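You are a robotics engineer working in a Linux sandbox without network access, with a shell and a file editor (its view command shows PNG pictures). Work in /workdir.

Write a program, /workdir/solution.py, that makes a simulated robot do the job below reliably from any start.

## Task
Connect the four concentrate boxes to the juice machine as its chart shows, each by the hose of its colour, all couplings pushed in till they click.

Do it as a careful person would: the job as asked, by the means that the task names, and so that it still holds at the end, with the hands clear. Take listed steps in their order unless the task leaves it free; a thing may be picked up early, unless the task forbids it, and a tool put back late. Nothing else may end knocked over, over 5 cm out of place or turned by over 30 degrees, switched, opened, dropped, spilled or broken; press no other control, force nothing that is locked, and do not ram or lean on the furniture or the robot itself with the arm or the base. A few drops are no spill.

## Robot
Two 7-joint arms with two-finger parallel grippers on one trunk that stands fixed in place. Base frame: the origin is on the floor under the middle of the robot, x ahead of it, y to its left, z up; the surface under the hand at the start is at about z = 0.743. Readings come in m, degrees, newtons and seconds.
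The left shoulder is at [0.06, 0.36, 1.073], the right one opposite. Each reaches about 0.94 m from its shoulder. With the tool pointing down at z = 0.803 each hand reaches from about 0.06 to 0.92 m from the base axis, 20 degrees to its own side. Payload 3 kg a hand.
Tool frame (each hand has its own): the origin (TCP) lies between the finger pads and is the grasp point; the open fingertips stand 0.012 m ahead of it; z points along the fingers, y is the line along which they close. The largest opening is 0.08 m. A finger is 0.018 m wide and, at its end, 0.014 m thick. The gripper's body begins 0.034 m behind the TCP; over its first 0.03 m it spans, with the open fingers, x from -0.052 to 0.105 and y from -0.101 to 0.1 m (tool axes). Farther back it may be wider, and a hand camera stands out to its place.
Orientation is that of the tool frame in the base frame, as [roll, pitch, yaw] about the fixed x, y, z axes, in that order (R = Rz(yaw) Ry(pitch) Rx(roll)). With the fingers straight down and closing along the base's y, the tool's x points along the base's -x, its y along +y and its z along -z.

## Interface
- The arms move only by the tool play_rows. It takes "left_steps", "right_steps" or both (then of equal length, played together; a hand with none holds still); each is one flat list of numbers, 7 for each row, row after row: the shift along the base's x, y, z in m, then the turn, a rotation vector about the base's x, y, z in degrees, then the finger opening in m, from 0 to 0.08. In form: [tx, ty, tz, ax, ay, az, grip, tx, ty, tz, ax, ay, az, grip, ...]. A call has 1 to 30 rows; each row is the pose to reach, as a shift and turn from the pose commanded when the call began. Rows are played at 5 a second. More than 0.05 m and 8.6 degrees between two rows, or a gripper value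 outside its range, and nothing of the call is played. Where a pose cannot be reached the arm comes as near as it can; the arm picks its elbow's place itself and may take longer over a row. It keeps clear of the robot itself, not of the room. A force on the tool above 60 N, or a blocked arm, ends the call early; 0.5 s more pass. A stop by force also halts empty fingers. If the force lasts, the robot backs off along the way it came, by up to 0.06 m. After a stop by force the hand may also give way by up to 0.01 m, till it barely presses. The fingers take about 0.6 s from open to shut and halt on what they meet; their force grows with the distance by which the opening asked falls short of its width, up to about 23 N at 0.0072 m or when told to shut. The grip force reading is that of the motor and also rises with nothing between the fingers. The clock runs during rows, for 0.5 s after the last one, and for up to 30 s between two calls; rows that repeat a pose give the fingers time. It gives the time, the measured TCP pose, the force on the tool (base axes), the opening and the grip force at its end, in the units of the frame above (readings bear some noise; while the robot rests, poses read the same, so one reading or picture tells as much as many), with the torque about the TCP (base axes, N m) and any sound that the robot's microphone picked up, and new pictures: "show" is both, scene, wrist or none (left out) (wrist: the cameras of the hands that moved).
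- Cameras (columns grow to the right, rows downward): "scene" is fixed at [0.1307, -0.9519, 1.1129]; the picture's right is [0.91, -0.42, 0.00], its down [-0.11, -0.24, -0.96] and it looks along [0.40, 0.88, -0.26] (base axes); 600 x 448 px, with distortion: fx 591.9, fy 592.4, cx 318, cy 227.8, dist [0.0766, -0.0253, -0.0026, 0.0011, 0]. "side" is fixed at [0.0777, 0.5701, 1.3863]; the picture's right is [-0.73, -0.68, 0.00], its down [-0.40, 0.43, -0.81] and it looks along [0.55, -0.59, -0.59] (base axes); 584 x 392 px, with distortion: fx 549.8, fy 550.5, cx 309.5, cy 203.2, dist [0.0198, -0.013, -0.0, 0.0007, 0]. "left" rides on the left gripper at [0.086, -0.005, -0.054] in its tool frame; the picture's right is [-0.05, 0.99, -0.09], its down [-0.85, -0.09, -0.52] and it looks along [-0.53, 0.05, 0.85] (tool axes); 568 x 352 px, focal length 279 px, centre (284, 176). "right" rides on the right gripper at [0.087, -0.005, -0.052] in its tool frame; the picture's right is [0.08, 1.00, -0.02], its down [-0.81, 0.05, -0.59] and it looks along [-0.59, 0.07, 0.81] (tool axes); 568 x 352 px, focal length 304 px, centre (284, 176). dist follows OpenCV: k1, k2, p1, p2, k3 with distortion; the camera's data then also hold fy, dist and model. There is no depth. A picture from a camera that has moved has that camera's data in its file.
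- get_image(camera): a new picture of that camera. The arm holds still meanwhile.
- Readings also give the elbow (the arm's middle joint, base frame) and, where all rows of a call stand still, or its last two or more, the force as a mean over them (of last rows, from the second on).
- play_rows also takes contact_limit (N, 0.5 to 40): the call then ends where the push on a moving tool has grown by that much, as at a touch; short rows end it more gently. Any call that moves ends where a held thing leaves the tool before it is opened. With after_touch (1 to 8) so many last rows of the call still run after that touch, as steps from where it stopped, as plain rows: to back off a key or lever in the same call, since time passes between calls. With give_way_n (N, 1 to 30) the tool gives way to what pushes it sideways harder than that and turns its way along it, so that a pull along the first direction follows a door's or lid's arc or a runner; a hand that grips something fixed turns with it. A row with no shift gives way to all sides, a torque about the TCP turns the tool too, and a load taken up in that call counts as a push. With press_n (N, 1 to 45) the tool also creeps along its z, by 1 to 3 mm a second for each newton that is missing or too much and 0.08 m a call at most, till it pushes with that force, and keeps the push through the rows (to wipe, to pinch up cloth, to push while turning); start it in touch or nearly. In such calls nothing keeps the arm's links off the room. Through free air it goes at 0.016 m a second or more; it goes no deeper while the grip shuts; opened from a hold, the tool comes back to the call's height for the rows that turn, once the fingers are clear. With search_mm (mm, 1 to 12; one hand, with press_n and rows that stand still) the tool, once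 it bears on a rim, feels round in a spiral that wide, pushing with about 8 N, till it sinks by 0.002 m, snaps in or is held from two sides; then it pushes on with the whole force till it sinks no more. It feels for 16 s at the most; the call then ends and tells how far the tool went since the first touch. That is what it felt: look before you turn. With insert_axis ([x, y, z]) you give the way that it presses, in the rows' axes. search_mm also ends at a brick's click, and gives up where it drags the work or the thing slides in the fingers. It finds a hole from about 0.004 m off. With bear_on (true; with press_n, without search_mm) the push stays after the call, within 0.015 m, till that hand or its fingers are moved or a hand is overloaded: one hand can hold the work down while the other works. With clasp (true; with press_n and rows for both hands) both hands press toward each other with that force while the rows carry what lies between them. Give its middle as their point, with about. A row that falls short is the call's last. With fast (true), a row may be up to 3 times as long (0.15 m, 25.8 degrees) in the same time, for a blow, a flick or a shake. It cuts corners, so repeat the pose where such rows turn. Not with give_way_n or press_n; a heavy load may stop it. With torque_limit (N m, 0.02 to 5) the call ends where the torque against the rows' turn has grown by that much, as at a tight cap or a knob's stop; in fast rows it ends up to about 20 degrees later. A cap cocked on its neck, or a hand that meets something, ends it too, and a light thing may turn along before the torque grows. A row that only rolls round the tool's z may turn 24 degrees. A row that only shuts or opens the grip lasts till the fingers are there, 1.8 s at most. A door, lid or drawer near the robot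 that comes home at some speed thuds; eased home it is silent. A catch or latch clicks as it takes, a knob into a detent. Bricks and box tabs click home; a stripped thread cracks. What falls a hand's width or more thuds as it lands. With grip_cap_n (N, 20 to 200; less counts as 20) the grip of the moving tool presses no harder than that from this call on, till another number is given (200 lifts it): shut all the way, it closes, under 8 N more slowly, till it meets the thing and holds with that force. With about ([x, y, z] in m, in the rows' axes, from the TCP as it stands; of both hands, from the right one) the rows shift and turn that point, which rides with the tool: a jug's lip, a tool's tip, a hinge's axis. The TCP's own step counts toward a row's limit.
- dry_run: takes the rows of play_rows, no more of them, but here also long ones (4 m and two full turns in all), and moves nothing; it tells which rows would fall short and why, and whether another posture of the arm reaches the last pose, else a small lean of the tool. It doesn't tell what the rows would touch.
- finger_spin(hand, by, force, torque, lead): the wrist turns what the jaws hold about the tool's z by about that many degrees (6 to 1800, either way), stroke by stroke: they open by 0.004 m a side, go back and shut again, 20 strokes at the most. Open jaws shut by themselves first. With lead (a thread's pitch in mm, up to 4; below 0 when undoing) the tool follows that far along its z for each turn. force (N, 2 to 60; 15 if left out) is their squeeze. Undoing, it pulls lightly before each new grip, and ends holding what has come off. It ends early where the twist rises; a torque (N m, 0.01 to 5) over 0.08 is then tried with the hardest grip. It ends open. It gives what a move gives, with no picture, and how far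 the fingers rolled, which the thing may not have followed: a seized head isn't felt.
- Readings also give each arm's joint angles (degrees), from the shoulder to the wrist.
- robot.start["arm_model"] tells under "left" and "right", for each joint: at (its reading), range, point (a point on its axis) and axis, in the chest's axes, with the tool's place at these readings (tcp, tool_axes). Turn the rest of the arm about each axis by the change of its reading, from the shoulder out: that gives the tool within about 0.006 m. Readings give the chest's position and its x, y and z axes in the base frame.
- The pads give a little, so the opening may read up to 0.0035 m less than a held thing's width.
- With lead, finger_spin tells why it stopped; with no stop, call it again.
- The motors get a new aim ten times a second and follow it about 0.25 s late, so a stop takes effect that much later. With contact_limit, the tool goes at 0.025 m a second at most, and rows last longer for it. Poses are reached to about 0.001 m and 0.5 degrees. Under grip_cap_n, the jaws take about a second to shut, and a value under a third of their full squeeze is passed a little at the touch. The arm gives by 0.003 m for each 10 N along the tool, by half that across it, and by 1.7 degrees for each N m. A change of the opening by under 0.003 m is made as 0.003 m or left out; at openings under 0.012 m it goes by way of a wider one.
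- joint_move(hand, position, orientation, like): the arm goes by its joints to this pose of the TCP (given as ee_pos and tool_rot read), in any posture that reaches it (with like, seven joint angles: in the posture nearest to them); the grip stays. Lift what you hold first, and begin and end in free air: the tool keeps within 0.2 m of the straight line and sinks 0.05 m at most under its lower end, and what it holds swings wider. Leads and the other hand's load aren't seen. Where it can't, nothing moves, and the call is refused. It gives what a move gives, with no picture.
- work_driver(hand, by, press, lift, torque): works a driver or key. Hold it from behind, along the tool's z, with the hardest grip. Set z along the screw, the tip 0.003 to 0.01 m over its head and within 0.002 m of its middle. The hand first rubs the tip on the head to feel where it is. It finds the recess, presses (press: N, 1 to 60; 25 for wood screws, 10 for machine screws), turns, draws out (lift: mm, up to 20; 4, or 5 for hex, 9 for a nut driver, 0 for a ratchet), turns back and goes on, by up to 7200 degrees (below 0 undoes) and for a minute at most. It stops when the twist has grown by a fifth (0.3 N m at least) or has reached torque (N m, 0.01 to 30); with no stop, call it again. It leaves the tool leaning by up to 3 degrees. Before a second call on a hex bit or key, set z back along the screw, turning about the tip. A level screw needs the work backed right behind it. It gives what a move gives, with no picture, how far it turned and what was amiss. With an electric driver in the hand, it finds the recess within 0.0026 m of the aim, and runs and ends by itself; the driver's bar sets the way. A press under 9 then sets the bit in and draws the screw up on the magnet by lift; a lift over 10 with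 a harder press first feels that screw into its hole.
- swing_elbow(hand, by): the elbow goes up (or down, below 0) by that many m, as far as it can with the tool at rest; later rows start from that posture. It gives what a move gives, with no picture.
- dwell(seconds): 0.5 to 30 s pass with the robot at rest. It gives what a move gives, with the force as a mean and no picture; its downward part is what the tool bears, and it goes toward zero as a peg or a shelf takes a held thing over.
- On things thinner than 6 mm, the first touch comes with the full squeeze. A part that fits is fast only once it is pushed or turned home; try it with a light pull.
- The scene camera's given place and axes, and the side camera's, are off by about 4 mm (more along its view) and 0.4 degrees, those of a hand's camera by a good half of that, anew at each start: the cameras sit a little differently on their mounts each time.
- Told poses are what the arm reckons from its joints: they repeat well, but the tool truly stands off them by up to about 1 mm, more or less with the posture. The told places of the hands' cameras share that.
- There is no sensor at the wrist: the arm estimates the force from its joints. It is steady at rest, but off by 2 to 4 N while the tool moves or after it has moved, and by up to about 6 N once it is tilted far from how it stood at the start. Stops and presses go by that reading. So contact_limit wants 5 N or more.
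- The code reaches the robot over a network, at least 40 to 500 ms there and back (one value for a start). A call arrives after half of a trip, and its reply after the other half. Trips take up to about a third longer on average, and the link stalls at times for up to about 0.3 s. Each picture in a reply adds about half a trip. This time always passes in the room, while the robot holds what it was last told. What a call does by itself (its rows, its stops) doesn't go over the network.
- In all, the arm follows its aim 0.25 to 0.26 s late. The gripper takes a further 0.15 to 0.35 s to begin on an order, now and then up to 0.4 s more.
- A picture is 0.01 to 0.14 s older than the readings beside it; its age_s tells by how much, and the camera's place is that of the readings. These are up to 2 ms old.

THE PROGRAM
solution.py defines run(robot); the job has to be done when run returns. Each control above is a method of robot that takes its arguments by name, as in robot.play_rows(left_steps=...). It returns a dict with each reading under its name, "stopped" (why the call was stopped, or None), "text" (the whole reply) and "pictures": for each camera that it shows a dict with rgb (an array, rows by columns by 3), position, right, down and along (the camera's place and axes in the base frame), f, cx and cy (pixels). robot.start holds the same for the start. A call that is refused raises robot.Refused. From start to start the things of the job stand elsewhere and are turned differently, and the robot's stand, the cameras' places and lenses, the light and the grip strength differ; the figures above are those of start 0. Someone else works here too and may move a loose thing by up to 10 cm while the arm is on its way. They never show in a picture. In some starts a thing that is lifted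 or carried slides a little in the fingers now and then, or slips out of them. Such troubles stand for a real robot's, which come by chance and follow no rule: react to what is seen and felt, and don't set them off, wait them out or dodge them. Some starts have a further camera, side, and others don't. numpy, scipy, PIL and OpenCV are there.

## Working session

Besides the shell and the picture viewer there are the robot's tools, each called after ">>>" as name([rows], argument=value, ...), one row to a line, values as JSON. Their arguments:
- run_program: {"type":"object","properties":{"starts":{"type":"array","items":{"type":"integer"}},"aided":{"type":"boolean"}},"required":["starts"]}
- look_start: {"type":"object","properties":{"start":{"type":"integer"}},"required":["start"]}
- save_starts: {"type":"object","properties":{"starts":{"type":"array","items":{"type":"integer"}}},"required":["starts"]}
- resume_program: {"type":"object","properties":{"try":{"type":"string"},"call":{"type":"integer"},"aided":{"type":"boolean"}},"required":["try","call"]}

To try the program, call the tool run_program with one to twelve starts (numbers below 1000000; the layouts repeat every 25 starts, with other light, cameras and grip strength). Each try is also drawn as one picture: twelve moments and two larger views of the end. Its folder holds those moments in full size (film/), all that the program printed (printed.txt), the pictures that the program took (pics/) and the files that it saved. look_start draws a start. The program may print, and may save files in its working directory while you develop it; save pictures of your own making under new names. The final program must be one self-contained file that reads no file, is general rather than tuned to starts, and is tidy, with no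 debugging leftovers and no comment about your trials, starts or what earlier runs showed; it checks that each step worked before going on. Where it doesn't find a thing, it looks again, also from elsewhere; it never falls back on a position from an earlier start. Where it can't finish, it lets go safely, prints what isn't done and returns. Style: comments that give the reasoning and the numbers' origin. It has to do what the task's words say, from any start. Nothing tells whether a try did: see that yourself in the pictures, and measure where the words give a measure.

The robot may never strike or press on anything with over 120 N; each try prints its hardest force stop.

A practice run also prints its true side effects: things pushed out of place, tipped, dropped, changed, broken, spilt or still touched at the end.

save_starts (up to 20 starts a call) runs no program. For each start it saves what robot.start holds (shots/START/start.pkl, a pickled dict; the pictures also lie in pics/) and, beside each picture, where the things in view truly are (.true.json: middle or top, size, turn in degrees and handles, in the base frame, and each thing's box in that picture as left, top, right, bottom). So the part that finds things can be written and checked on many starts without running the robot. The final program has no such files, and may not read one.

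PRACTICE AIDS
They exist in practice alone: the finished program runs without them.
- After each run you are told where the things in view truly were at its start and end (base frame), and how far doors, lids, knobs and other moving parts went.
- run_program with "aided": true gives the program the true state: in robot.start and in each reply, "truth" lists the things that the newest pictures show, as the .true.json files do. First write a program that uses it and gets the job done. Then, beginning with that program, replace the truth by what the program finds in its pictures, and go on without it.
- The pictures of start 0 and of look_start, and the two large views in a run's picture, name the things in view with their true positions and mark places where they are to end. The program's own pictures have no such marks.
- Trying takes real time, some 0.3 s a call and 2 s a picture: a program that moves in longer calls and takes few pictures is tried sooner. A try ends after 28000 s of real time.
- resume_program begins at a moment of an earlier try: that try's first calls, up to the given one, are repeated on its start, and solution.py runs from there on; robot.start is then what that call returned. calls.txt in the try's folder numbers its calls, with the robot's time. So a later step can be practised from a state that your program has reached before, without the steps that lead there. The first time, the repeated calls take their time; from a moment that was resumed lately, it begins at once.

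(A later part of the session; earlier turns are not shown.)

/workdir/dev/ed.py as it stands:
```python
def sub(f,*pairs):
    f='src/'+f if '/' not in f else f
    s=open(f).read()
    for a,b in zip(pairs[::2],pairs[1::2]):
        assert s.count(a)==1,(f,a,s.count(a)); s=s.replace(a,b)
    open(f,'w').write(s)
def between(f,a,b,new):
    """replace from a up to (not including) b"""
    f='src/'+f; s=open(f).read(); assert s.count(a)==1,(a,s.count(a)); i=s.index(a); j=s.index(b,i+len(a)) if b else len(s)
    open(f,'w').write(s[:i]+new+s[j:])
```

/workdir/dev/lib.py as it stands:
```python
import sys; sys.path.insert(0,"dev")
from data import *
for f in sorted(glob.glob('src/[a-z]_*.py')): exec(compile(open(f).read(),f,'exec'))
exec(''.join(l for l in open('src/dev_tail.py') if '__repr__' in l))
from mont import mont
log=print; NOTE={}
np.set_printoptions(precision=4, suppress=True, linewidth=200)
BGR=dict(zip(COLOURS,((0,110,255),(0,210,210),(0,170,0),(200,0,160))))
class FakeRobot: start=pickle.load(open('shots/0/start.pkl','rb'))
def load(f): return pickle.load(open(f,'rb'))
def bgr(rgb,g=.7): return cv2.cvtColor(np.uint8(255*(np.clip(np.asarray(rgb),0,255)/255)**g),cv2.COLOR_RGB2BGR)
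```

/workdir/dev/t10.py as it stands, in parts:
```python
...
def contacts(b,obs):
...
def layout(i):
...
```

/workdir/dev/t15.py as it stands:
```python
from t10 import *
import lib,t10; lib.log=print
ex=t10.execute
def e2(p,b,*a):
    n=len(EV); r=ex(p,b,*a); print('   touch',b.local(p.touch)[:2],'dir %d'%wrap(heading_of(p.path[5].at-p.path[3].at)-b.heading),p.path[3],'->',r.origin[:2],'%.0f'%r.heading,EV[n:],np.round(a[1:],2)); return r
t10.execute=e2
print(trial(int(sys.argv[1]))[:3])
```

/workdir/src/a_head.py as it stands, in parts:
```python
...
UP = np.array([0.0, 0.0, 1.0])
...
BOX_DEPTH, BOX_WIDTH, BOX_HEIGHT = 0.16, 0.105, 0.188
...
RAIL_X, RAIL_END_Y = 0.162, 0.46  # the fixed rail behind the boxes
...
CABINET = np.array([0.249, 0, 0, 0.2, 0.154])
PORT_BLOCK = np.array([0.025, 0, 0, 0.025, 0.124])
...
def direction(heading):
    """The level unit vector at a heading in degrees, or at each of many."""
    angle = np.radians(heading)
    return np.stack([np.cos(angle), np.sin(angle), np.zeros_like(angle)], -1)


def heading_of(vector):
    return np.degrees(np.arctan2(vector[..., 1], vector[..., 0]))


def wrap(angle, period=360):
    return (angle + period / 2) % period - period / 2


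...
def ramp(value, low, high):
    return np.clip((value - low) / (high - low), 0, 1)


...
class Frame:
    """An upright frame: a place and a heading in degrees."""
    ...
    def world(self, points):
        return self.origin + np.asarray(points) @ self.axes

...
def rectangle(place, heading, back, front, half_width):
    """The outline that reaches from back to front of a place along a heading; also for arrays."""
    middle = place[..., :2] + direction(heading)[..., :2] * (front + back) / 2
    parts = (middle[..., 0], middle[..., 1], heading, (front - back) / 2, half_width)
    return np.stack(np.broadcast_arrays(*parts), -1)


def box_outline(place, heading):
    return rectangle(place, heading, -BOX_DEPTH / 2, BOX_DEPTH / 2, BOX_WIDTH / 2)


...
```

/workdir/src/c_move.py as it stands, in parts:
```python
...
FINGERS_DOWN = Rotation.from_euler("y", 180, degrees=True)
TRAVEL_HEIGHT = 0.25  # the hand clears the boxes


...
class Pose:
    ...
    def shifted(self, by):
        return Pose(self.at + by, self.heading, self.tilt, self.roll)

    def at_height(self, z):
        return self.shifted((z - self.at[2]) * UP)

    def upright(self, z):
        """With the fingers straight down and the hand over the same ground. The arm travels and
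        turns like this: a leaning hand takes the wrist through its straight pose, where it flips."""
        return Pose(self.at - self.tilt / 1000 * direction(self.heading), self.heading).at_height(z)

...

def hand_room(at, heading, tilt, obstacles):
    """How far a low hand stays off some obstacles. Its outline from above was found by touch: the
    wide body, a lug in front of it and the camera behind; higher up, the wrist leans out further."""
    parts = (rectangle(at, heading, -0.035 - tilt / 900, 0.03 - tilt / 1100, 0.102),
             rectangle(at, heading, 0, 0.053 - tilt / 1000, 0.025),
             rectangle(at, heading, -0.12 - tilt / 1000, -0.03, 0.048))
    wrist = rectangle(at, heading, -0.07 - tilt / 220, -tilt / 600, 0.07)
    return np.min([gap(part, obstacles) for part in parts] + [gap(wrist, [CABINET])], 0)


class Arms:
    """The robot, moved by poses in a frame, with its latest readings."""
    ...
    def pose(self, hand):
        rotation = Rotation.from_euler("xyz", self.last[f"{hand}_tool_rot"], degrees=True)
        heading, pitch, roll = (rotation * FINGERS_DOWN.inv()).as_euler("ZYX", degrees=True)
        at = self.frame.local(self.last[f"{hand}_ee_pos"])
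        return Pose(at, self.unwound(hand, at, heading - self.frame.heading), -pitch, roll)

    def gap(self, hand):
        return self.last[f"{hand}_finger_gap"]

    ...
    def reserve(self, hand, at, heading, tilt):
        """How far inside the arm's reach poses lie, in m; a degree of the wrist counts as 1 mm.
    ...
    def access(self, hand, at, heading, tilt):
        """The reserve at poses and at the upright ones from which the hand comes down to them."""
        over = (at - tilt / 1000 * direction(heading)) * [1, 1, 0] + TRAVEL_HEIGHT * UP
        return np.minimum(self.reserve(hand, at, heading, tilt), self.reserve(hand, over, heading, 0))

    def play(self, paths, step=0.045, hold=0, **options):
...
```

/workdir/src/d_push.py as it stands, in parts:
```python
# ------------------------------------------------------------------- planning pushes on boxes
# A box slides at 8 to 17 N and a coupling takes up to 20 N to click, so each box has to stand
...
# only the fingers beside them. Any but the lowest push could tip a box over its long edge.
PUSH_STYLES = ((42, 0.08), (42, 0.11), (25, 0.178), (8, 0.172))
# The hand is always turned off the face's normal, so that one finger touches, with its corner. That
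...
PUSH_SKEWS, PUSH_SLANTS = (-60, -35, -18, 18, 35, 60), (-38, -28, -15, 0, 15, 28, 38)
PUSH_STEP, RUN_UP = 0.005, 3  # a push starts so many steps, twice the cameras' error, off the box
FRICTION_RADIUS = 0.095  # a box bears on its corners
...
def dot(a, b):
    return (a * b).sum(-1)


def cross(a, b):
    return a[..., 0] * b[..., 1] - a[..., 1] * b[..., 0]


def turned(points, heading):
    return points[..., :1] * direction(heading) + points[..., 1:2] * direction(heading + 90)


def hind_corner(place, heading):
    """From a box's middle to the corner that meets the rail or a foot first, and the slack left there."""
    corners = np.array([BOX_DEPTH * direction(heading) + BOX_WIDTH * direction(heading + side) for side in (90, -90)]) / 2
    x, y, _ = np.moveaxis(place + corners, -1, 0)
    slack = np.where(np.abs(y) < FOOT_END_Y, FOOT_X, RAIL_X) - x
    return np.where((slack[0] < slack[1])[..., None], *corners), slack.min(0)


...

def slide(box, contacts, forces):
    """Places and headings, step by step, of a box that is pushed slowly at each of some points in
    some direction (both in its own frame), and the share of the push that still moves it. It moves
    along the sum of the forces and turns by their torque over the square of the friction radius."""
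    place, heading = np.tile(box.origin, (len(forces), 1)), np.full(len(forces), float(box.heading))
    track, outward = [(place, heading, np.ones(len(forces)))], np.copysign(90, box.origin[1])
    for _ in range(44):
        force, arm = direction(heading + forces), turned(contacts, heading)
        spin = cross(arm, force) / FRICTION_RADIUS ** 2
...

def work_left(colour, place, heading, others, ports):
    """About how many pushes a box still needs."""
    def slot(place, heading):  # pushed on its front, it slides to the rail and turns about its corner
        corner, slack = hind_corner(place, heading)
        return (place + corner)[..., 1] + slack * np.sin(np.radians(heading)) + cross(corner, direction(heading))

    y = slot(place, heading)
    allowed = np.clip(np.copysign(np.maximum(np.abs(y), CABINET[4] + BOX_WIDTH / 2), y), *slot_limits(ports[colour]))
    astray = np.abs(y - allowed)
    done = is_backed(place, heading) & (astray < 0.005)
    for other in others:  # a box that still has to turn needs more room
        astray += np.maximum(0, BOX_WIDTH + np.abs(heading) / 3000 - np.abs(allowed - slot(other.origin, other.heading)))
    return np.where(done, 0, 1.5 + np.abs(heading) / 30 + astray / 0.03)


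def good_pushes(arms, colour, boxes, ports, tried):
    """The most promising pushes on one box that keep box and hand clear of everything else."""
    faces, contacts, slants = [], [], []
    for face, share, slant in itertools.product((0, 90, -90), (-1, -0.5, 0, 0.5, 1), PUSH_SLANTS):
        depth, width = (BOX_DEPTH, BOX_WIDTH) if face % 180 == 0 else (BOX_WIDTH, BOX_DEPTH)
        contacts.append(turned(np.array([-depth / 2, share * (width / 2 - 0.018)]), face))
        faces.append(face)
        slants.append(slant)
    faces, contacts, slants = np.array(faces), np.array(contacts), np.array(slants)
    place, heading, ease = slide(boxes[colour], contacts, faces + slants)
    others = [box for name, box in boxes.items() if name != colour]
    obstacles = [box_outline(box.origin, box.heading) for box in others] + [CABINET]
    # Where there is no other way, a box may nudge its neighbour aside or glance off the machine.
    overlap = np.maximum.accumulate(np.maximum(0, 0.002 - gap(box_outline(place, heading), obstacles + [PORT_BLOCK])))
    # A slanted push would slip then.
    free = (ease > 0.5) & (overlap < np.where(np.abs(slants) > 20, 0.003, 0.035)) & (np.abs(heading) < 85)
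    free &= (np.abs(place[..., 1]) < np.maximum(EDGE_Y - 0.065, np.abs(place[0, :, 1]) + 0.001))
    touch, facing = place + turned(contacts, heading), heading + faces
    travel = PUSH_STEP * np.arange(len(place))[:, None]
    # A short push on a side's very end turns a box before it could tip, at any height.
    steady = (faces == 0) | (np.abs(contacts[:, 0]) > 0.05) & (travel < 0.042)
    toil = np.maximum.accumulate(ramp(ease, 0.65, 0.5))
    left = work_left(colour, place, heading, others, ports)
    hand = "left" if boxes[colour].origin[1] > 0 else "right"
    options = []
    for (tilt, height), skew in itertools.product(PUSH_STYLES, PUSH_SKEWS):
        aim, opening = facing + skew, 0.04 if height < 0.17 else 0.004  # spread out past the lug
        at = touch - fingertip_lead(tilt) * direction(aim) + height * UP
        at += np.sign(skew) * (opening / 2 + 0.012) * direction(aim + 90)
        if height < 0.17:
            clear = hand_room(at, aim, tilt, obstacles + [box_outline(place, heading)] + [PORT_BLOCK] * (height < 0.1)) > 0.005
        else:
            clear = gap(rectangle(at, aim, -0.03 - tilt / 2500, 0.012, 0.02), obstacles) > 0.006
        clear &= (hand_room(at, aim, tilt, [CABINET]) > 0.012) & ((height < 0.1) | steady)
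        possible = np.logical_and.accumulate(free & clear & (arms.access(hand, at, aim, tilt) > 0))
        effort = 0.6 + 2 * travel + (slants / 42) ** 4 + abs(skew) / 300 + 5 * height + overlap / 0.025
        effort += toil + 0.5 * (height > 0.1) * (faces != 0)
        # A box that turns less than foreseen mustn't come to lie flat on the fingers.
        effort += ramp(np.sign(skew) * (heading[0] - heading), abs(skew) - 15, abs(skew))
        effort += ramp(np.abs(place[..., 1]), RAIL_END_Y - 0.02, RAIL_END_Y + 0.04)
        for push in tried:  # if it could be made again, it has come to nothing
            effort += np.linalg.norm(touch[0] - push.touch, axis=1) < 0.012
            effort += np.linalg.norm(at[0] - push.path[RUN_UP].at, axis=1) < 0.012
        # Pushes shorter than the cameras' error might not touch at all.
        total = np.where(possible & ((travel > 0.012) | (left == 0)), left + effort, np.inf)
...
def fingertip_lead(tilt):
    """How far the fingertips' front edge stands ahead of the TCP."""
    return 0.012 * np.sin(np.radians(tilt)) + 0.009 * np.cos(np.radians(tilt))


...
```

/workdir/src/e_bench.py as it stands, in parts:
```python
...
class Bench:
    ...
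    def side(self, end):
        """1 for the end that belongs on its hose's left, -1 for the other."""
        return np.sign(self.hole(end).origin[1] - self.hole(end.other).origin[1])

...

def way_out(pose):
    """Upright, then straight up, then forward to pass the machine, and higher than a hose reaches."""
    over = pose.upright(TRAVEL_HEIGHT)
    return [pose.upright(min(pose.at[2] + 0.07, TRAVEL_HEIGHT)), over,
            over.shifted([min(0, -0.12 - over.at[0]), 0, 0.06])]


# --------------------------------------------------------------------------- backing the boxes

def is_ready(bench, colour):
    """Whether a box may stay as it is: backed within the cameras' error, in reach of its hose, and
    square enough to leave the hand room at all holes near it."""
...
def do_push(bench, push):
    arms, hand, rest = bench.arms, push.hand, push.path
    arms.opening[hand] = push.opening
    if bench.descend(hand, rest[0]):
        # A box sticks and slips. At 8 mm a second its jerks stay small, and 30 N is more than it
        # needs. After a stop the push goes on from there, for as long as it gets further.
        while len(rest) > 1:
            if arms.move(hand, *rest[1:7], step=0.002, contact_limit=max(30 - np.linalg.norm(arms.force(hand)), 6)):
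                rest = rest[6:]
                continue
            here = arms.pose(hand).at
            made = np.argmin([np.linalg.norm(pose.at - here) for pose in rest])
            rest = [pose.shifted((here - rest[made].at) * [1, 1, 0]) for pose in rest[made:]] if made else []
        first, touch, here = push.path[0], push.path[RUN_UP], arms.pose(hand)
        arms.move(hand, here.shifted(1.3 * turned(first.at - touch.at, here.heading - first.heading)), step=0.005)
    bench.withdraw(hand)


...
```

```bash
cd /workdir && cat > /tmp/e3.py <<'EOF'
import sys; sys.path.insert(0,'dev')
from ed import *
between('d_push.py','def slide(','def work_left(',
'''def held_back(shift, spin, corner, facing, touching):
    """What a wall that faces some way leaves of a box's motion: it holds the corner that touches it
    still, or lets it slip with a friction of 0.7 (35 degrees)."""
    lever, normal = np.cross(UP, corner) / FRICTION_RADIUS, direction(facing)
    speed = shift + np.cross(UP, corner) * spin[:, None]
    holding = lever * (dot(lever, speed) / (1 + dot(lever, lever)))[:, None] - speed
    way = direction(facing + np.clip(wrap(heading_of(holding) - facing), -35, 35))
    size = -dot(speed, normal) / (dot(way, normal) + dot(lever, normal) * dot(lever, way))
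    reaction = way * (np.maximum(size, 0) * touching)[:, None]
    return shift + reaction, spin + cross(corner, reaction) / FRICTION_RADIUS ** 2


def slide(box, contacts, forces):
    """Places and headings, step by step, of a box that is pushed slowly at each of some points in
    some direction (both in its own frame), and the share of the push that still moves it. It moves
    along the sum of the forces and turns by their torque over the square of the friction radius."""
    place, heading = np.tile(box.origin, (len(forces), 1)), np.full(len(forces), float(box.heading))
    track, outward = [(place, heading, np.ones(len(forces)))], np.copysign(90, box.origin[1])
    for _ in range(44):
        shift, arm = direction(heading + forces), turned(contacts, heading)
        spin = cross(arm, shift) / FRICTION_RADIUS ** 2
        # The inner rear corner may meet the machine's side.
        inner = (BOX_DEPTH * direction(heading) + BOX_WIDTH * direction(heading - outward)) / 2
        on_side = gap(rectangle(place + inner, 0, 0, 0, 0), [CABINET]) < 0.002
        shift, spin = held_back(shift, spin, inner, outward, on_side)
        # With the hind corner past the rail's end, that end meets the box's back, or nothing does.
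        corner, slack = hind_corner(place, heading)
        past = np.maximum(0, np.abs((place + corner)[:, 1]) - RAIL_END_Y + 0.012) * np.sign(place[:, 1])
        missed = past * heading > 0
        inset = (past * ~missed)[:, None] * direction(heading + 90)
        shift, spin = held_back(shift, spin, corner - inset, 180, (slack + inset[:, 0] < 0) & ~missed)
        ease = np.hypot(np.linalg.norm(shift, axis=1), spin * FRICTION_RADIUS)
        # A box wedges between both, and hooks behind the rail's end unless that corner comes forward.
        ease *= ~(on_side & (dot(shift + np.cross(UP, inner) * spin[:, None], direction(outward)) < -0.1))
        ease *= ~(missed & (slack < 0.007) & (shift[:, 0] - corner[:, 1] * spin > -0.3))
        scale = PUSH_STEP / np.maximum(np.linalg.norm(shift + np.cross(UP, arm) * spin[:, None], axis=1), 0.4)
        place, heading = place + shift * scale[:, None], heading + np.degrees(spin * scale)
        track.append((place, heading, ease))
    return map(np.array, zip(*track))


''')
sub('d_push.py',
'(25, 0.178), (8, 0.172))','(25, 0.178), (8, 0.172), (-25, 0.178))',
'fingertip_lead(tilt) * direction(aim)','fingertip_lead(abs(tilt)) * direction(aim)',
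'''        if height < 0.17:
            clear = hand_room(at, aim, tilt, obstacles + [box_outline(place, heading)] + [PORT_BLOCK] * (height < 0.1)) > 0.005
        else:
            clear = gap(rectangle(at, aim, -0.03 - tilt / 2500, 0.012, 0.02), obstacles) > 0.006
''','''        everything = obstacles + [box_outline(place, heading)] + [PORT_BLOCK] * (height < 0.1)
        if height < OVER_BOXES:
            clear = hand_room(at, aim, tilt, everything) > 0.005
        else:
            clear = gap(rectangle(at, aim, -0.03 - tilt / 2500, 0.012, 0.02), obstacles) > 0.006
            clear &= tilt < 15 or gap(camera_outline(at, aim, tilt), everything) > 0  # leaning lowers it
''',
'0.04 if height < 0.17 else','0.04 if height < OVER_BOXES else')
sub('c_move.py',
'''def hand_room(''','''def camera_outline(at, heading, tilt):
    return rectangle(at, heading, -0.12 - tilt / 1000, -0.03, 0.048)


def hand_room(''',
'''             rectangle(at, heading, -0.12 - tilt / 1000, -0.03, 0.048))
    wrist = rectangle(at, heading, -0.07 - tilt / 220, -tilt / 600, 0.07)
''','''             camera_outline(at, heading, tilt))
    wrist = rectangle(at, heading + 180 * (tilt >= 0), abs(tilt) / 600, 0.07 + abs(tilt) / 220, 0.07)
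''',
'''TRAVEL_HEIGHT = 0.25  # the hand clears the boxes
''','''OVER_BOXES, TRAVEL_HEIGHT = 0.16, 0.25  # from where the gripper's body, and the whole hand, clears them
''',
'''        """The reserve at poses and at the upright ones from which the hand comes down to them."""
        over = (at - tilt / 1000 * direction(heading)) * [1, 1, 0] + TRAVEL_HEIGHT * UP
        return np.minimum(self.reserve(hand, at, heading, tilt), self.reserve(hand, over, heading, 0))
''','''        """The reserve at poses and, for low ones, at the upright poses that the hand comes down from."""
        over = (at - tilt / 1000 * direction(heading)) * [1, 1, 0] + TRAVEL_HEIGHT * UP
        above = np.where(at[..., 2] < OVER_BOXES, self.reserve(hand, over, heading, 0), np.inf)
        return np.minimum(self.reserve(hand, at, heading, tilt), above)
''')
between('e_bench.py','def way_out(','# ------',
'''def way_out(pose):
    """Upright, then straight up, then forward to pass the machine, and higher than a hose reaches.
    Over the boxes the hand keeps its lean, without which it may not reach that far."""
    over = pose.upright(TRAVEL_HEIGHT)
    front = over.shifted([min(0, -0.12 - over.at[0]), 0, 0.06])
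    if pose.at[2] > OVER_BOXES:
        return [pose, pose.at_height(TRAVEL_HEIGHT), front]
    return [pose.upright(pose.at[2] + 0.07), over, front]


''')
EOF
python /tmp/e3.py && python dev/t15.py 6 | cut -c1-220; time python dev/t10.py 0:46
```

```text
plan green z17 n31 > 0.062 0.210 -2 ; orange z8* n20 > -0.009 0.388 21 ; orange z8* n25 > 0.078 0.406 1
plan yellow z8* n37 > 0.083 -0.485 -2 ; purple z8* n22 > 0.076 -0.262 -1
   touch [-0.0803 -0.0379] dir -52 (-0.022 0.315 0.1720 h-32 t8) -> [0.0601 0.2517] -47 ['off'] [ 0.09  0.6   0.78 12.  ]
   touch [-0.0818 -0.0353] dir -39 (-0.089 -0.342 0.0800 h14 t42) -> [ 0.0802 -0.4782] -2 [] [ 0.09  0.6   0.78 12.  ]
plan orange z8* n19 > -0.012 0.391 21 ; orange z8* n26 > 0.079 0.408 0 ; green z11* n29 > 0.064 0.210 -1
plan purple z8* n23 > 0.078 -0.261 0
   touch [0.0605 0.0531] dir -85 (-0.046 0.530 0.0800 h-70 t42) -> [-0.0091  0.3923] 22 [] [ 0.09  0.6   0.78 12.  ]
   touch [-0.0827 -0.0349] dir -40 (-0.081 -0.197 0.0800 h-5 t42) -> [ 0.0766 -0.2587] 1 [] [ 0.09  0.6   0.78 12.  ]
plan orange z8* n26 > 0.079 0.411 1 ; green z11* n29 > 0.064 0.210 -1
   touch [-0.0824  0.0366] dir 19 (-0.112 0.362 0.0800 h3 t42) -> [0.0773 0.4088] 1 [] [ 0.09  0.6   0.78 12.  ]
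plan green z11* n30 > 0.062 0.209 -1
   touch [-0.0823 -0.035 ] dir -80 (-0.029 0.323 0.1100 h-13 t42) -> [0.0601 0.2517] -47 ['off'] [ 0.09  0.6   0.78 12.  ]
plan green z11* n30 > 0.061 0.209 -1
   touch [-0.0821 -0.0354] dir -76 (-0.043 0.316 0.1100 h11 t42) -> [0.0601 0.2517] -47 ['off'] [ 0.09  0.6   0.78 12.  ]
plan green z17 n30 > 0.060 0.207 -0
   touch [-0.0806 -0.0181] dir -74 (-0.025 0.302 0.1720 h-65 t8) -> [0.0602 0.2504] -47 ['off'] [ 0.09  0.6   0.78 12.  ]
plan green z11* n29 > 0.063 0.208 -1
   touch [-0.0812 -0.0381] dir -94 (-0.045 0.311 0.1100 h13 t42) -> [0.0602 0.2504] -47 ['off'] [ 0.09  0.6   0.78 12.  ]
plan green z17 n30 > 0.059 0.207 1
   touch [-0.0815 -0.0204] dir -103 (-0.013 0.313 0.1720 h-29 t8) -> [0.0602 0.2504] -47 ['off'] [ 0.09  0.6   0.78 12.  ]
plan green z8* n8 > 0.072 0.257 -52 ; green z11* n32 > 0.065 0.209 -1
   touch [-0.064  -0.0538] dir 96 (-0.033 0.226 0.0800 h7 t42) -> [0.0709 0.2563] -51 [] [ 0.09  0.6   0.78 12.  ]
plan green z17 n31 > 0.065 0.209 -1
   touch [-0.0811 -0.0213] dir -54 (-0.006 0.323 0.1780 h-15 t25) -> [0.0697 0.2525] -48 ['off'] [ 0.09  0.6   0.78 12.  ]
plan green z17 n29 > 0.066 0.211 -2
   touch [-0.0811 -0.0194] dir -80 (-0.001 0.318 0.1720 h-30 t8) -> [0.0697 0.2521] -48 ['off'] [ 0.09  0.6   0.78 12.  ]
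(6, 13, ['green 0.070 0.252 -48'])
pushes 4.673913043478261 failed 3 of 46
stops, skids [0.2826 0.3696]
3 206 11 []
6 216 13 ['green 0.070 0.252 -48']
26 206 5 ['orange 0.057 0.534 31']
29 216 13 ['green 0.069 0.251 -46']
real	2m13.919s
user	4m21.972s
sys	0m1.190s
```

```bash
cd /workdir && cat > /tmp/e4.py <<'EOF'
import sys; sys.path.insert(0,'dev')
from ed import *
sub('d_push.py',
'''    travel = PUSH_STEP''','''    # Where a wall takes part of the push, the finger has to lead by the arm's give, or it slips.
    touch += 0.012 * np.maximum.accumulate(ramp(ease, 1, 0))[..., None] * direction(facing)
    travel = PUSH_STEP''')
sub('e_bench.py','(here - rest[made].at) * [1, 1, 0]','(here - rest[made].at) * [0.5, 0.5, 0]')
sub('dev/t10.py','off=a-t','off=(a-t+off)/2')
EOF
python /tmp/e4.py && python dev/t15.py 6 | cut -c1-220;python dev/t15.py 26 | cut -c1-220; time python dev/t10.py 0:46
```

```text
plan green z17 n31 > 0.062 0.210 -2 ; orange z8* n20 > -0.009 0.388 21 ; orange z8* n25 > 0.078 0.406 1
plan yellow z8* n37 > 0.083 -0.485 -2 ; purple z8* n22 > 0.076 -0.262 -1
   touch [-0.0803 -0.0379] dir -52 (-0.022 0.315 0.1720 h-32 t8) -> [0.0605 0.2483] -45 ['off'] [ 0.09  0.6   0.78 12.  ]
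   touch [-0.0818 -0.0353] dir -39 (-0.089 -0.342 0.0800 h14 t42) -> [ 0.0805 -0.4784] -2 [] [ 0.09  0.6   0.78 12.  ]
plan green z17 n28 > 0.061 0.208 -0 ; orange z8* n26 > 0.020 0.361 19 ; orange z8* n21 > 0.084 0.392 2
plan purple z8* n23 > 0.078 -0.261 0
   touch [-0.0812 -0.037 ] dir -73 (-0.026 0.297 0.1720 h-26 t8) -> [0.0606 0.2475] -45 ['off'] [ 0.09  0.6   0.78 12.  ]
   touch [-0.0827 -0.0349] dir -40 (-0.081 -0.197 0.0800 h-5 t42) -> [ 0.0766 -0.2587] 1 [] [ 0.09  0.6   0.78 12.  ]
plan orange z8* n20 > -0.011 0.387 20 ; orange z8* n26 > 0.081 0.404 -0 ; green z17 n27 > 0.060 0.209 -2
   touch [0.0603 0.0538] dir -84 (-0.046 0.530 0.0800 h-69 t42) -> [-0.0084  0.3893] 21 [] [ 0.09  0.6   0.78 12.  ]
plan orange z8* n25 > 0.076 0.406 1 ; green z17 n28 > 0.062 0.209 -1
   touch [-0.0827  0.0346] dir 20 (-0.111 0.359 0.0800 h2 t42) -> [0.0747 0.4054] 1 [] [ 0.09  0.6   0.78 12.  ]
plan green z8* n8 > 0.072 0.254 -51 ; green z17 n31 > 0.064 0.209 -1
   touch [-0.0645 -0.0537] dir 96 (-0.033 0.221 0.0800 h8 t42) -> [0.0704 0.2535] -49 [] [ 0.09  0.6   0.78 12.  ]
plan green z17 n30 > 0.064 0.211 -2
   touch [-0.0807 -0.0353] dir -54 (-0.011 0.309 0.1720 h-31 t8) -> [0.0691 0.2487] -46 ['off'] [ 0.09  0.6   0.78 12.  ]
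plan green z17 n28 > 0.064 0.208 -0
   touch [-0.0814 -0.0209] dir -72 (-0.005 0.310 0.1720 h-27 t8) -> [0.0688 0.2473] -45 ['off'] [ 0.09  0.6   0.78 12.  ]
plan green z11* n7 > 0.071 0.253 -50 ; green z17 n31 > 0.065 0.208 -0
   touch [-0.0638 -0.0557] dir 111 (-0.015 0.218 0.1100 h26 t42) -> [0.07   0.2522] -48 [] [ 0.09  0.6   0.78 12.  ]
plan green z17 n30 > 0.062 0.209 -0
   touch [-0.0817 -0.0184] dir -51 (-0.008 0.317 0.1780 h-13 t25) -> [0.0689 0.2476] -45 ['off'] [ 0.09  0.6   0.78 12.  ]
plan green z11* n7 > 0.073 0.253 -49 ; green z17 n30 > 0.062 0.208 -1
   touch [-0.0632 -0.0563] dir 98 (-0.038 0.226 0.1100 h-15 t42) -> [0.0702 0.2532] -49 [] [ 0.09  0.6   0.78 12.  ]
plan green z17 n30 > 0.064 0.209 -1
   touch [-0.081  -0.0366] dir -49 (-0.028 0.294 0.1720 h-66 t8) -> [0.069  0.2483] -46 ['off'] [ 0.09  0.6   0.78 12.  ]
(6, 13, ['green 0.069 0.248 -45'])
plan green z17 n21 > 0.081 0.302 2 ; orange z11* n24 > 0.058 0.534 32 ; orange z8* n27 > 0.036 0.426 21 ; orange z8* n19 > 0.082 0.452 2
plan purple z8* n18 > 0.077 -0.270 -2 ; yellow z8* n14 > 0.061 -0.419 -21 ; yellow z8* n18 > 0.084 -0.451 -1
   touch [-0.0772  0.0343] dir 34 (-0.065 0.256 0.1720 h5 t8) -> [0.0799 0.3031] 3 [] [ 0.09  0.56  0.63 14.7 ]
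   touch [-0.077  -0.0003] dir -26 (-0.091 -0.252 0.0800 h-28 t42) -> [ 0.0743 -0.2671] -1 [] [ 0.09  0.56  0.63 14.7 ]
plan orange z11* n24 > 0.059 0.534 32 ; orange z8* n28 > 0.035 0.421 20 ; orange z8* n19 > 0.083 0.445 1
plan yellow z8* n12 > 0.057 -0.426 -21 ; yellow z8* n18 > 0.081 -0.457 -1
   touch [-0.0781  0.0328] dir 48 (-0.044 0.390 0.1100 h0 t42) -> [0.0571 0.5338] 32 [] [ 0.09  0.56  0.63 14.7 ]
   touch [ 0.064  -0.0497] dir 85 (0.043 -0.540 0.0800 h77 t42) -> [ 0.0556 -0.4269] -22 [] [ 0.09  0.56  0.63 14.7 ]
plan 
plan yellow z8* n18 > 0.083 -0.460 -2
   touch [-0.0769 -0.0345] dir -40 (-0.050 -0.402 0.0800 h12 t42) -> [ 0.0797 -0.4566] -3 [] [ 0.09  0.56  0.63 14.7 ]
plan 
(26, 5, ['orange 0.057 0.534 31'])
pushes 4.434782608695652 failed 2 of 46
stops, skids [0.4348 0.1522]
6 216 13 ['green 0.069 0.248 -45']
26 206 5 ['orange 0.057 0.534 31']
real	1m58.002s
user	3m50.390s
sys	0m1.194s
```

```bash
cd /workdir && cat > dev/t16.py <<'EOF'
from t10 import *
m,true,r=layout(6); a=Arms(FakeRobot); a.frame=Frame(*m); g=true['green']
t=g.world([-.062,.0525,0]); print(t)
for sk in PUSH_SKEWS:
    aim=g.heading-90+sk; at=t-fingertip_lead(25)*direction(aim)+.178*UP+np.sign(sk)*.014*direction(aim+90)
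    print(sk,at,[round(float(a.reserve('left',at,aim,tl)),3) for tl in(-25,-30,-35)])
m,true,r=layout(26); a.frame=Frame(*m); print(m,true)
g=Frame(np.array([.057,.534,0]),32); t=g.world([.062,.0525,0]); print(t)
for sk in PUSH_SKEWS:
    aim=g.heading-90+sk
    print(sk,[round(float(a.access('left',t-fingertip_lead(tl)*direction(aim)+z*UP+np.sign(sk)*(.014 if z>.16 else .032)*direction(aim+90),aim,tl)),3) for tl,z in PUSH_STYLES])
EOF
python dev/t16.py
```

```text
[0.0614 0.3401 0.    ]
-60 [0.0788 0.3484 0.178 ] [-0.0, -0.001, -0.001]
-35 [0.0736 0.355  0.178 ] [0.02, 0.027, 0.027]
-18 [0.0687 0.3579 0.178 ] [0.018, 0.029, 0.038]
18 [0.0803 0.3436 0.178 ] [-0.032, -0.026, -0.021]
35 [0.0785 0.349  0.178 ] [-0.053, -0.052, -0.051]
60 [0.0731 0.3554 0.178 ] [-0.086, -0.092, -0.098]
(array([ 0.724 , -0.0055,  0.7445]), np.float64(0.5)) {'orange': Frame(origin=array([0.0387, 0.473 , 0.    ]), heading=np.float64(60.0)), 'yellow': Frame(origin=array([ 0.0493, -0.4567,  0.    ]), heading=np.float64(-32.0)), 'green': Frame(origin=array([0.0289, 0.2722, 0.    ]), heading=np.float64(25.0)), 'purple': Frame(origin=array([ 0.0128, -0.2439,  0.    ]), heading=np.float64(-10.0))}
[0.0818 0.6114 0.    ]
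-60 [-0.105, -0.104, -0.064, -0.012, 0.063]
-35 [-0.04, -0.038, -0.022, 0.006, 0.049]
-18 [0.01, 0.013, 0.009, 0.019, 0.025]
18 [-0.001, -0.001, 0.045, 0.017, -0.054]
35 [0.018, 0.018, 0.064, 0.029, -0.072]
60 [0.021, 0.023, 0.053, 0.042, -0.086]
```

```bash
cd /workdir && python - <<'EOF'
from PIL import Image
a=Image.open('shots/0/pics/000_scene.png'); b=Image.open('shots/0/pics/000_side.png')
im=Image.new('RGB',(a.width+b.width,a.height)); im.paste(a,(0,0)); im.paste(b,(a.width,0)); im.save('view/a.png')
EOF
python - <<'EOF'
import json
for t in json.load(open('/workdir/shots/0/pics/000_scene.true.json')): print(str(t)[:170])
EOF
```

```text
time_s
things
```

View /workdir/view/a.png

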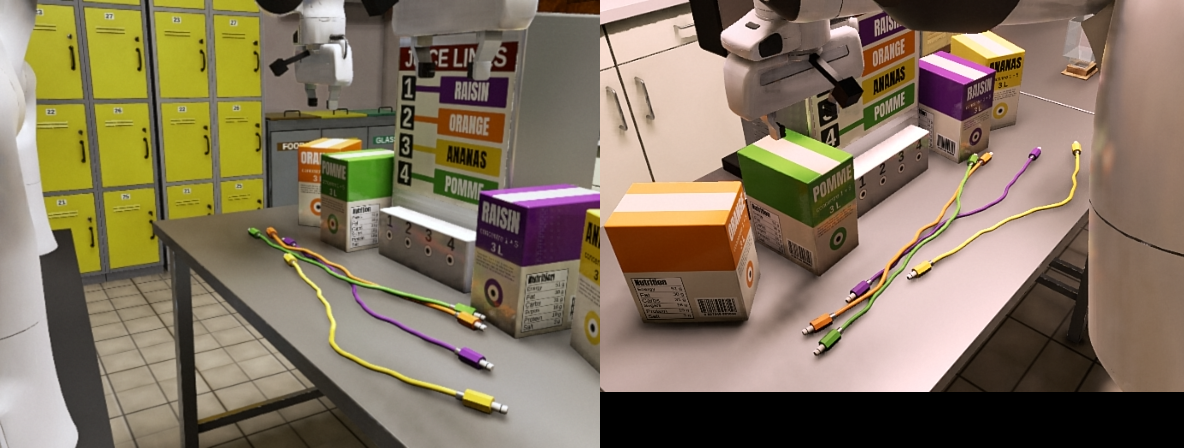

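```bash
cd /workdir && cat > /tmp/e5.py <<'EOF'
import sys; sys.path.insert(0,'dev')
from ed import *
sub('d_push.py',
'itertools.product((0, 90, -90),','itertools.product((0, 90, -90, 180),',
'steady = (faces == 0) |','steady = (faces % 180 == 0) |',
'''            clear = hand_room(at, aim, tilt, everything) > 0.005
''','''            clear = (hand_room(at, aim, tilt, everything) > 0.005) & (at[..., 0] < RAIL_X)
''',
'effort += toil + 0.5','effort += toil * (1 + (slants / 25) ** 2) + 0.5')
EOF
python /tmp/e5.py && python dev/t15.py 6 | cut -c1-220;python dev/t15.py 26 | cut -c1-220; time python dev/t10.py 0:110
```

```text
plan orange z8* n20 > 0.021 0.402 21 ; orange z8* n22 > 0.079 0.430 -1 ; green z17 n31 > 0.062 0.210 -2
plan yellow z8* n37 > 0.083 -0.485 -2 ; purple z8* n22 > 0.076 -0.262 -1
   touch [0.0297 0.0537] dir -58 (-0.070 0.510 0.0800 h-68 t42) -> [0.0202 0.4041] 21 [] [ 0.09  0.6   0.78 12.  ]
   touch [-0.0818 -0.0353] dir -39 (-0.089 -0.342 0.0800 h14 t42) -> [ 0.0805 -0.4784] -2 [] [ 0.09  0.6   0.78 12.  ]
plan orange z8* n23 > 0.079 0.454 1 ; green z17 n31 > 0.064 0.210 -2
plan purple z8* n23 > 0.078 -0.261 0
   touch [-0.083   0.0025] dir 47 (-0.072 0.344 0.0800 h2 t42) -> [0.0768 0.4487] 2 [] [ 0.09  0.6   0.78 12.  ]
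   touch [-0.0827 -0.0349] dir -40 (-0.081 -0.197 0.0800 h-5 t42) -> [ 0.0766 -0.2587] 1 [] [ 0.09  0.6   0.78 12.  ]
plan green z17 n32 > 0.063 0.209 -1
   touch [-0.0805 -0.0359] dir -53 (-0.020 0.316 0.1720 h-32 t8) -> [0.0604 0.2486] -46 ['off'] [ 0.09  0.6   0.78 12.  ]
plan green z17 n29 > 0.062 0.209 -1
   touch [-0.0823 -0.035 ] dir -74 (-0.025 0.300 0.1720 h-28 t8) -> [0.0605 0.2482] -45 ['off'] [ 0.09  0.6   0.78 12.  ]
plan green z17 n28 > 0.060 0.210 -2
   touch [-0.0822 -0.0354] dir -69 (-0.040 0.285 0.1720 h-64 t8) -> [0.0605 0.2478] -45 ['off'] [ 0.09  0.6   0.78 12.  ]
plan green z8* n8 > 0.073 0.254 -51 ; green z17 n31 > 0.061 0.209 -0
   touch [-0.063  -0.0535] dir 96 (-0.031 0.221 0.0800 h9 t42) -> [0.0704 0.2543] -49 [] [ 0.09  0.6   0.78 12.  ]
plan green z17 n30 > 0.063 0.208 -1
   touch [-0.081  -0.0382] dir -53 (-0.013 0.309 0.1720 h-30 t8) -> [0.0687 0.2477] -45 ['off'] [ 0.09  0.6   0.78 12.  ]
plan green z17 n7 > 0.071 0.250 -51 ; green z17 n31 > 0.064 0.209 -1
   touch [-0.0812  0.0314] dir 58 (0.020 0.339 0.1720 h14 t8) -> [0.0704 0.25  ] -50 [] [ 0.09  0.6   0.78 12.  ]
plan green z17 n30 > 0.064 0.211 -2
   touch [-0.0818 -0.0357] dir -74 (-0.011 0.307 0.1720 h-32 t8) -> [0.0702 0.2494] -49 ['off'] [ 0.09  0.6   0.78 12.  ]
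plan green z17 n29 > 0.061 0.210 -2
   touch [-0.0812 -0.0212] dir -72 (-0.001 0.314 0.1720 h-30 t8) -> [0.0699 0.2483] -48 ['off'] [ 0.09  0.6   0.78 12.  ]
plan green z17 n12 > 0.047 0.243 -35 ; green z17 n22 > 0.065 0.210 -2
   touch [-0.0635  0.0505] dir -128 (0.077 0.345 0.1780 h-173 t-25) -> [0.053  0.2448] -39 [] [ 0.09  0.6   0.78 12.  ]
(6, 13, ['green 0.053 0.245 -39'])
plan orange z17 n38 > -0.028 0.375 18 ; orange z17 n30 > 0.082 0.427 2 ; green z17 n21 > 0.081 0.302 2
plan purple z8* n18 > 0.077 -0.270 -2 ; yellow z8* n14 > 0.061 -0.419 -21 ; yellow z8* n18 > 0.084 -0.451 -1
   touch [ 0.0813 -0.0365] dir -143 (0.111 0.544 0.1780 h-137 t-25) -> [-0.019   0.3935] 15 [] [ 0.09  0.56  0.63 14.7 ]
   touch [-0.077  -0.0003] dir -26 (-0.091 -0.252 0.0800 h-28 t42) -> [ 0.0743 -0.2671] -1 [] [ 0.09  0.56  0.63 14.7 ]
plan orange z17 n26 > 0.080 0.432 0 ; green z17 n22 > 0.082 0.305 1
plan yellow z8* n12 > 0.057 -0.426 -21 ; yellow z8* n18 > 0.081 -0.457 -1
   touch [-0.0769  0.0001] dir 25 (-0.105 0.361 0.1720 h-4 t8) -> [0.0773 0.4326] 1 [] [ 0.09  0.56  0.63 14.7 ]
   touch [ 0.064  -0.0497] dir 85 (0.043 -0.540 0.0800 h77 t42) -> [ 0.0556 -0.4269] -22 [] [ 0.09  0.56  0.63 14.7 ]
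plan green z17 n22 > 0.080 0.308 2
plan yellow z8* n18 > 0.083 -0.460 -2
   touch [-0.0781  0.0343] dir 35 (-0.065 0.255 0.1720 h7 t8) -> [0.0799 0.3034] 2 [] [ 0.09  0.56  0.63 14.7 ]
   touch [-0.0769 -0.0345] dir -40 (-0.050 -0.402 0.0800 h12 t42) -> [ 0.0797 -0.4566] -3 [] [ 0.09  0.56  0.63 14.7 ]
(26, 6, [])
pushes 4.736363636363636 failed 3 of 110
stops, skids [0.5818 0.1   ]
6 216 13 ['green 0.053 0.245 -39']
98 216 14 ['purple 0.028 -0.233 63']
99 218 7 ['orange 0.080 0.495 3']
real	8m6.597s
user	15m59.660s
sys	0m6.004s
```

```bash
cd /workdir && cat > /tmp/e6.py <<'EOF'
import sys; sys.path.insert(0,'dev')
from ed import *
sub('d_push.py',
'''    # A short push on a side's very end turns a box before it could tip, at any height.
    steady = (faces % 180 == 0) | (np.abs(contacts[:, 0]) > 0.05) & (travel < 0.042)
''','''    # A push across a box could tip it over unless it is low, or short and at an end, where it turns it.
    across, nudge = np.abs(np.sin(np.radians(faces + slants))), (np.abs(contacts[:, 0]) > 0.05) & (travel < 0.042)
''',
'((height < 0.1) | steady)','((height * across < 0.085) | nudge)',
'(slants / 25) ** 2) + 0.5 * (height > 0.1) * (faces != 0)','(slants / 15) ** 2) + 0.5 * (height > 0.1) * across')
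EOF
python /tmp/e6.py && for i in 6 29 98 99; do python dev/t15.py $i | cut -c1-200 | tail -n 7; done; dev/build.sh && python dev/mock.py 019_start216 60
```

```text
plan green z17 n12 > 0.038 0.247 -39 ; green z17 n12 > 0.018 0.238 -26 ; green z11* n21 > 0.056 0.208 1
   touch [-0.0626  0.0512] dir -107 (0.072 0.355 0.1780 h-175 t-25) -> [0.0425 0.2516] -42 [] [ 0.09  0.6   0.78 12.  ]
plan green z17 n12 > 0.020 0.242 -30 ; green z17 n22 > 0.057 0.209 -1
   touch [-0.0631  0.0519] dir -119 (0.040 0.349 0.1780 h-167 t-25) -> [0.0264 0.2457] -33 [] [ 0.09  0.6   0.78 12.  ]
plan green z17 n23 > 0.060 0.211 -2
   touch [-0.0826 -0.035 ] dir -39 (-0.068 0.278 0.1720 h-16 t8) -> [0.0633 0.2124] -4 [] [ 0.09  0.6   0.78 12.  ]
(6, 7, [])
plan green z17 n12 > 0.044 0.237 -26 ; green z11* n18 > 0.064 0.210 -2
   touch [-0.0799 -0.0355] dir -53 (-0.043 0.298 0.1720 h-22 t8) -> [0.0484 0.2381] -28 [] [ 0.09  0.68  0.86 11.12]
plan green z17 n13 > 0.074 0.225 -13 ; green z17 n11 > 0.063 0.210 -2
   touch [-0.0807 -0.035 ] dir -27 (-0.047 0.261 0.1720 h-9 t8) -> [0.0713 0.2256] -15 ['stop'] [ 0.09  0.68  0.86 11.12]
plan green z17 n12 > 0.061 0.208 -1
   touch [-0.0628  0.0518] dir -121 (0.025 0.311 0.1780 h-139 t-25) -> [0.0622 0.212 ] -4 [] [ 0.09  0.68  0.86 11.12]
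(29, 8, [])
plan purple z17 n7 > 0.037 -0.220 60
   touch [-0.078   0.0185] dir 8 (-0.026 -0.312 0.1720 h26 t8) -> [ 0.0287 -0.2332] 63 ['stop', 'stop'] [ 0.1   0.64  0.74 16.1 ]
plan yellow z8* n6 > 0.076 -0.373 1
   touch [-0.0603 -0.0541] dir 113 (0.038 -0.465 0.0800 h58 t42) -> [ 0.0757 -0.3791] 3 ['stop'] [ 0.1   0.64  0.74 16.1 ]
plan yellow z17 n6 > 0.084 -0.378 1
   touch [-0.0777  0.0316] dir 29 (-0.017 -0.362 0.1720 h-14 t8) -> [ 0.081  -0.3799] 1 ['stop'] [ 0.1   0.64  0.74 16.1 ]
(98, 14, ['purple 0.029 -0.233 63'])
   touch [-0.0602  0.0525] dir -136 (-0.018 0.533 0.0800 h-57 t42) -> [-0.0643  0.3649] 18 [] [ 0.1   0.47  0.75 14.62]
plan orange z17 n45 > 0.082 0.496 1 ; green z8* n15 > 0.082 0.326 1
   touch [-0.0787 -0.0332] dir 31 (-0.140 0.296 0.1720 h-1 t8) -> [0.0797 0.4949] 3 [] [ 0.1   0.47  0.75 14.62]
plan green z8* n15 > 0.083 0.326 1
   touch [-0.0777  0.0171] dir 75 (-0.024 0.256 0.0800 h1 t42) -> [0.0809 0.3249] 1 [] [ 0.1   0.47  0.75 14.62]
plan 
(99, 7, ['orange 0.080 0.495 3'])
1410 solution.py
ok, cut off
```

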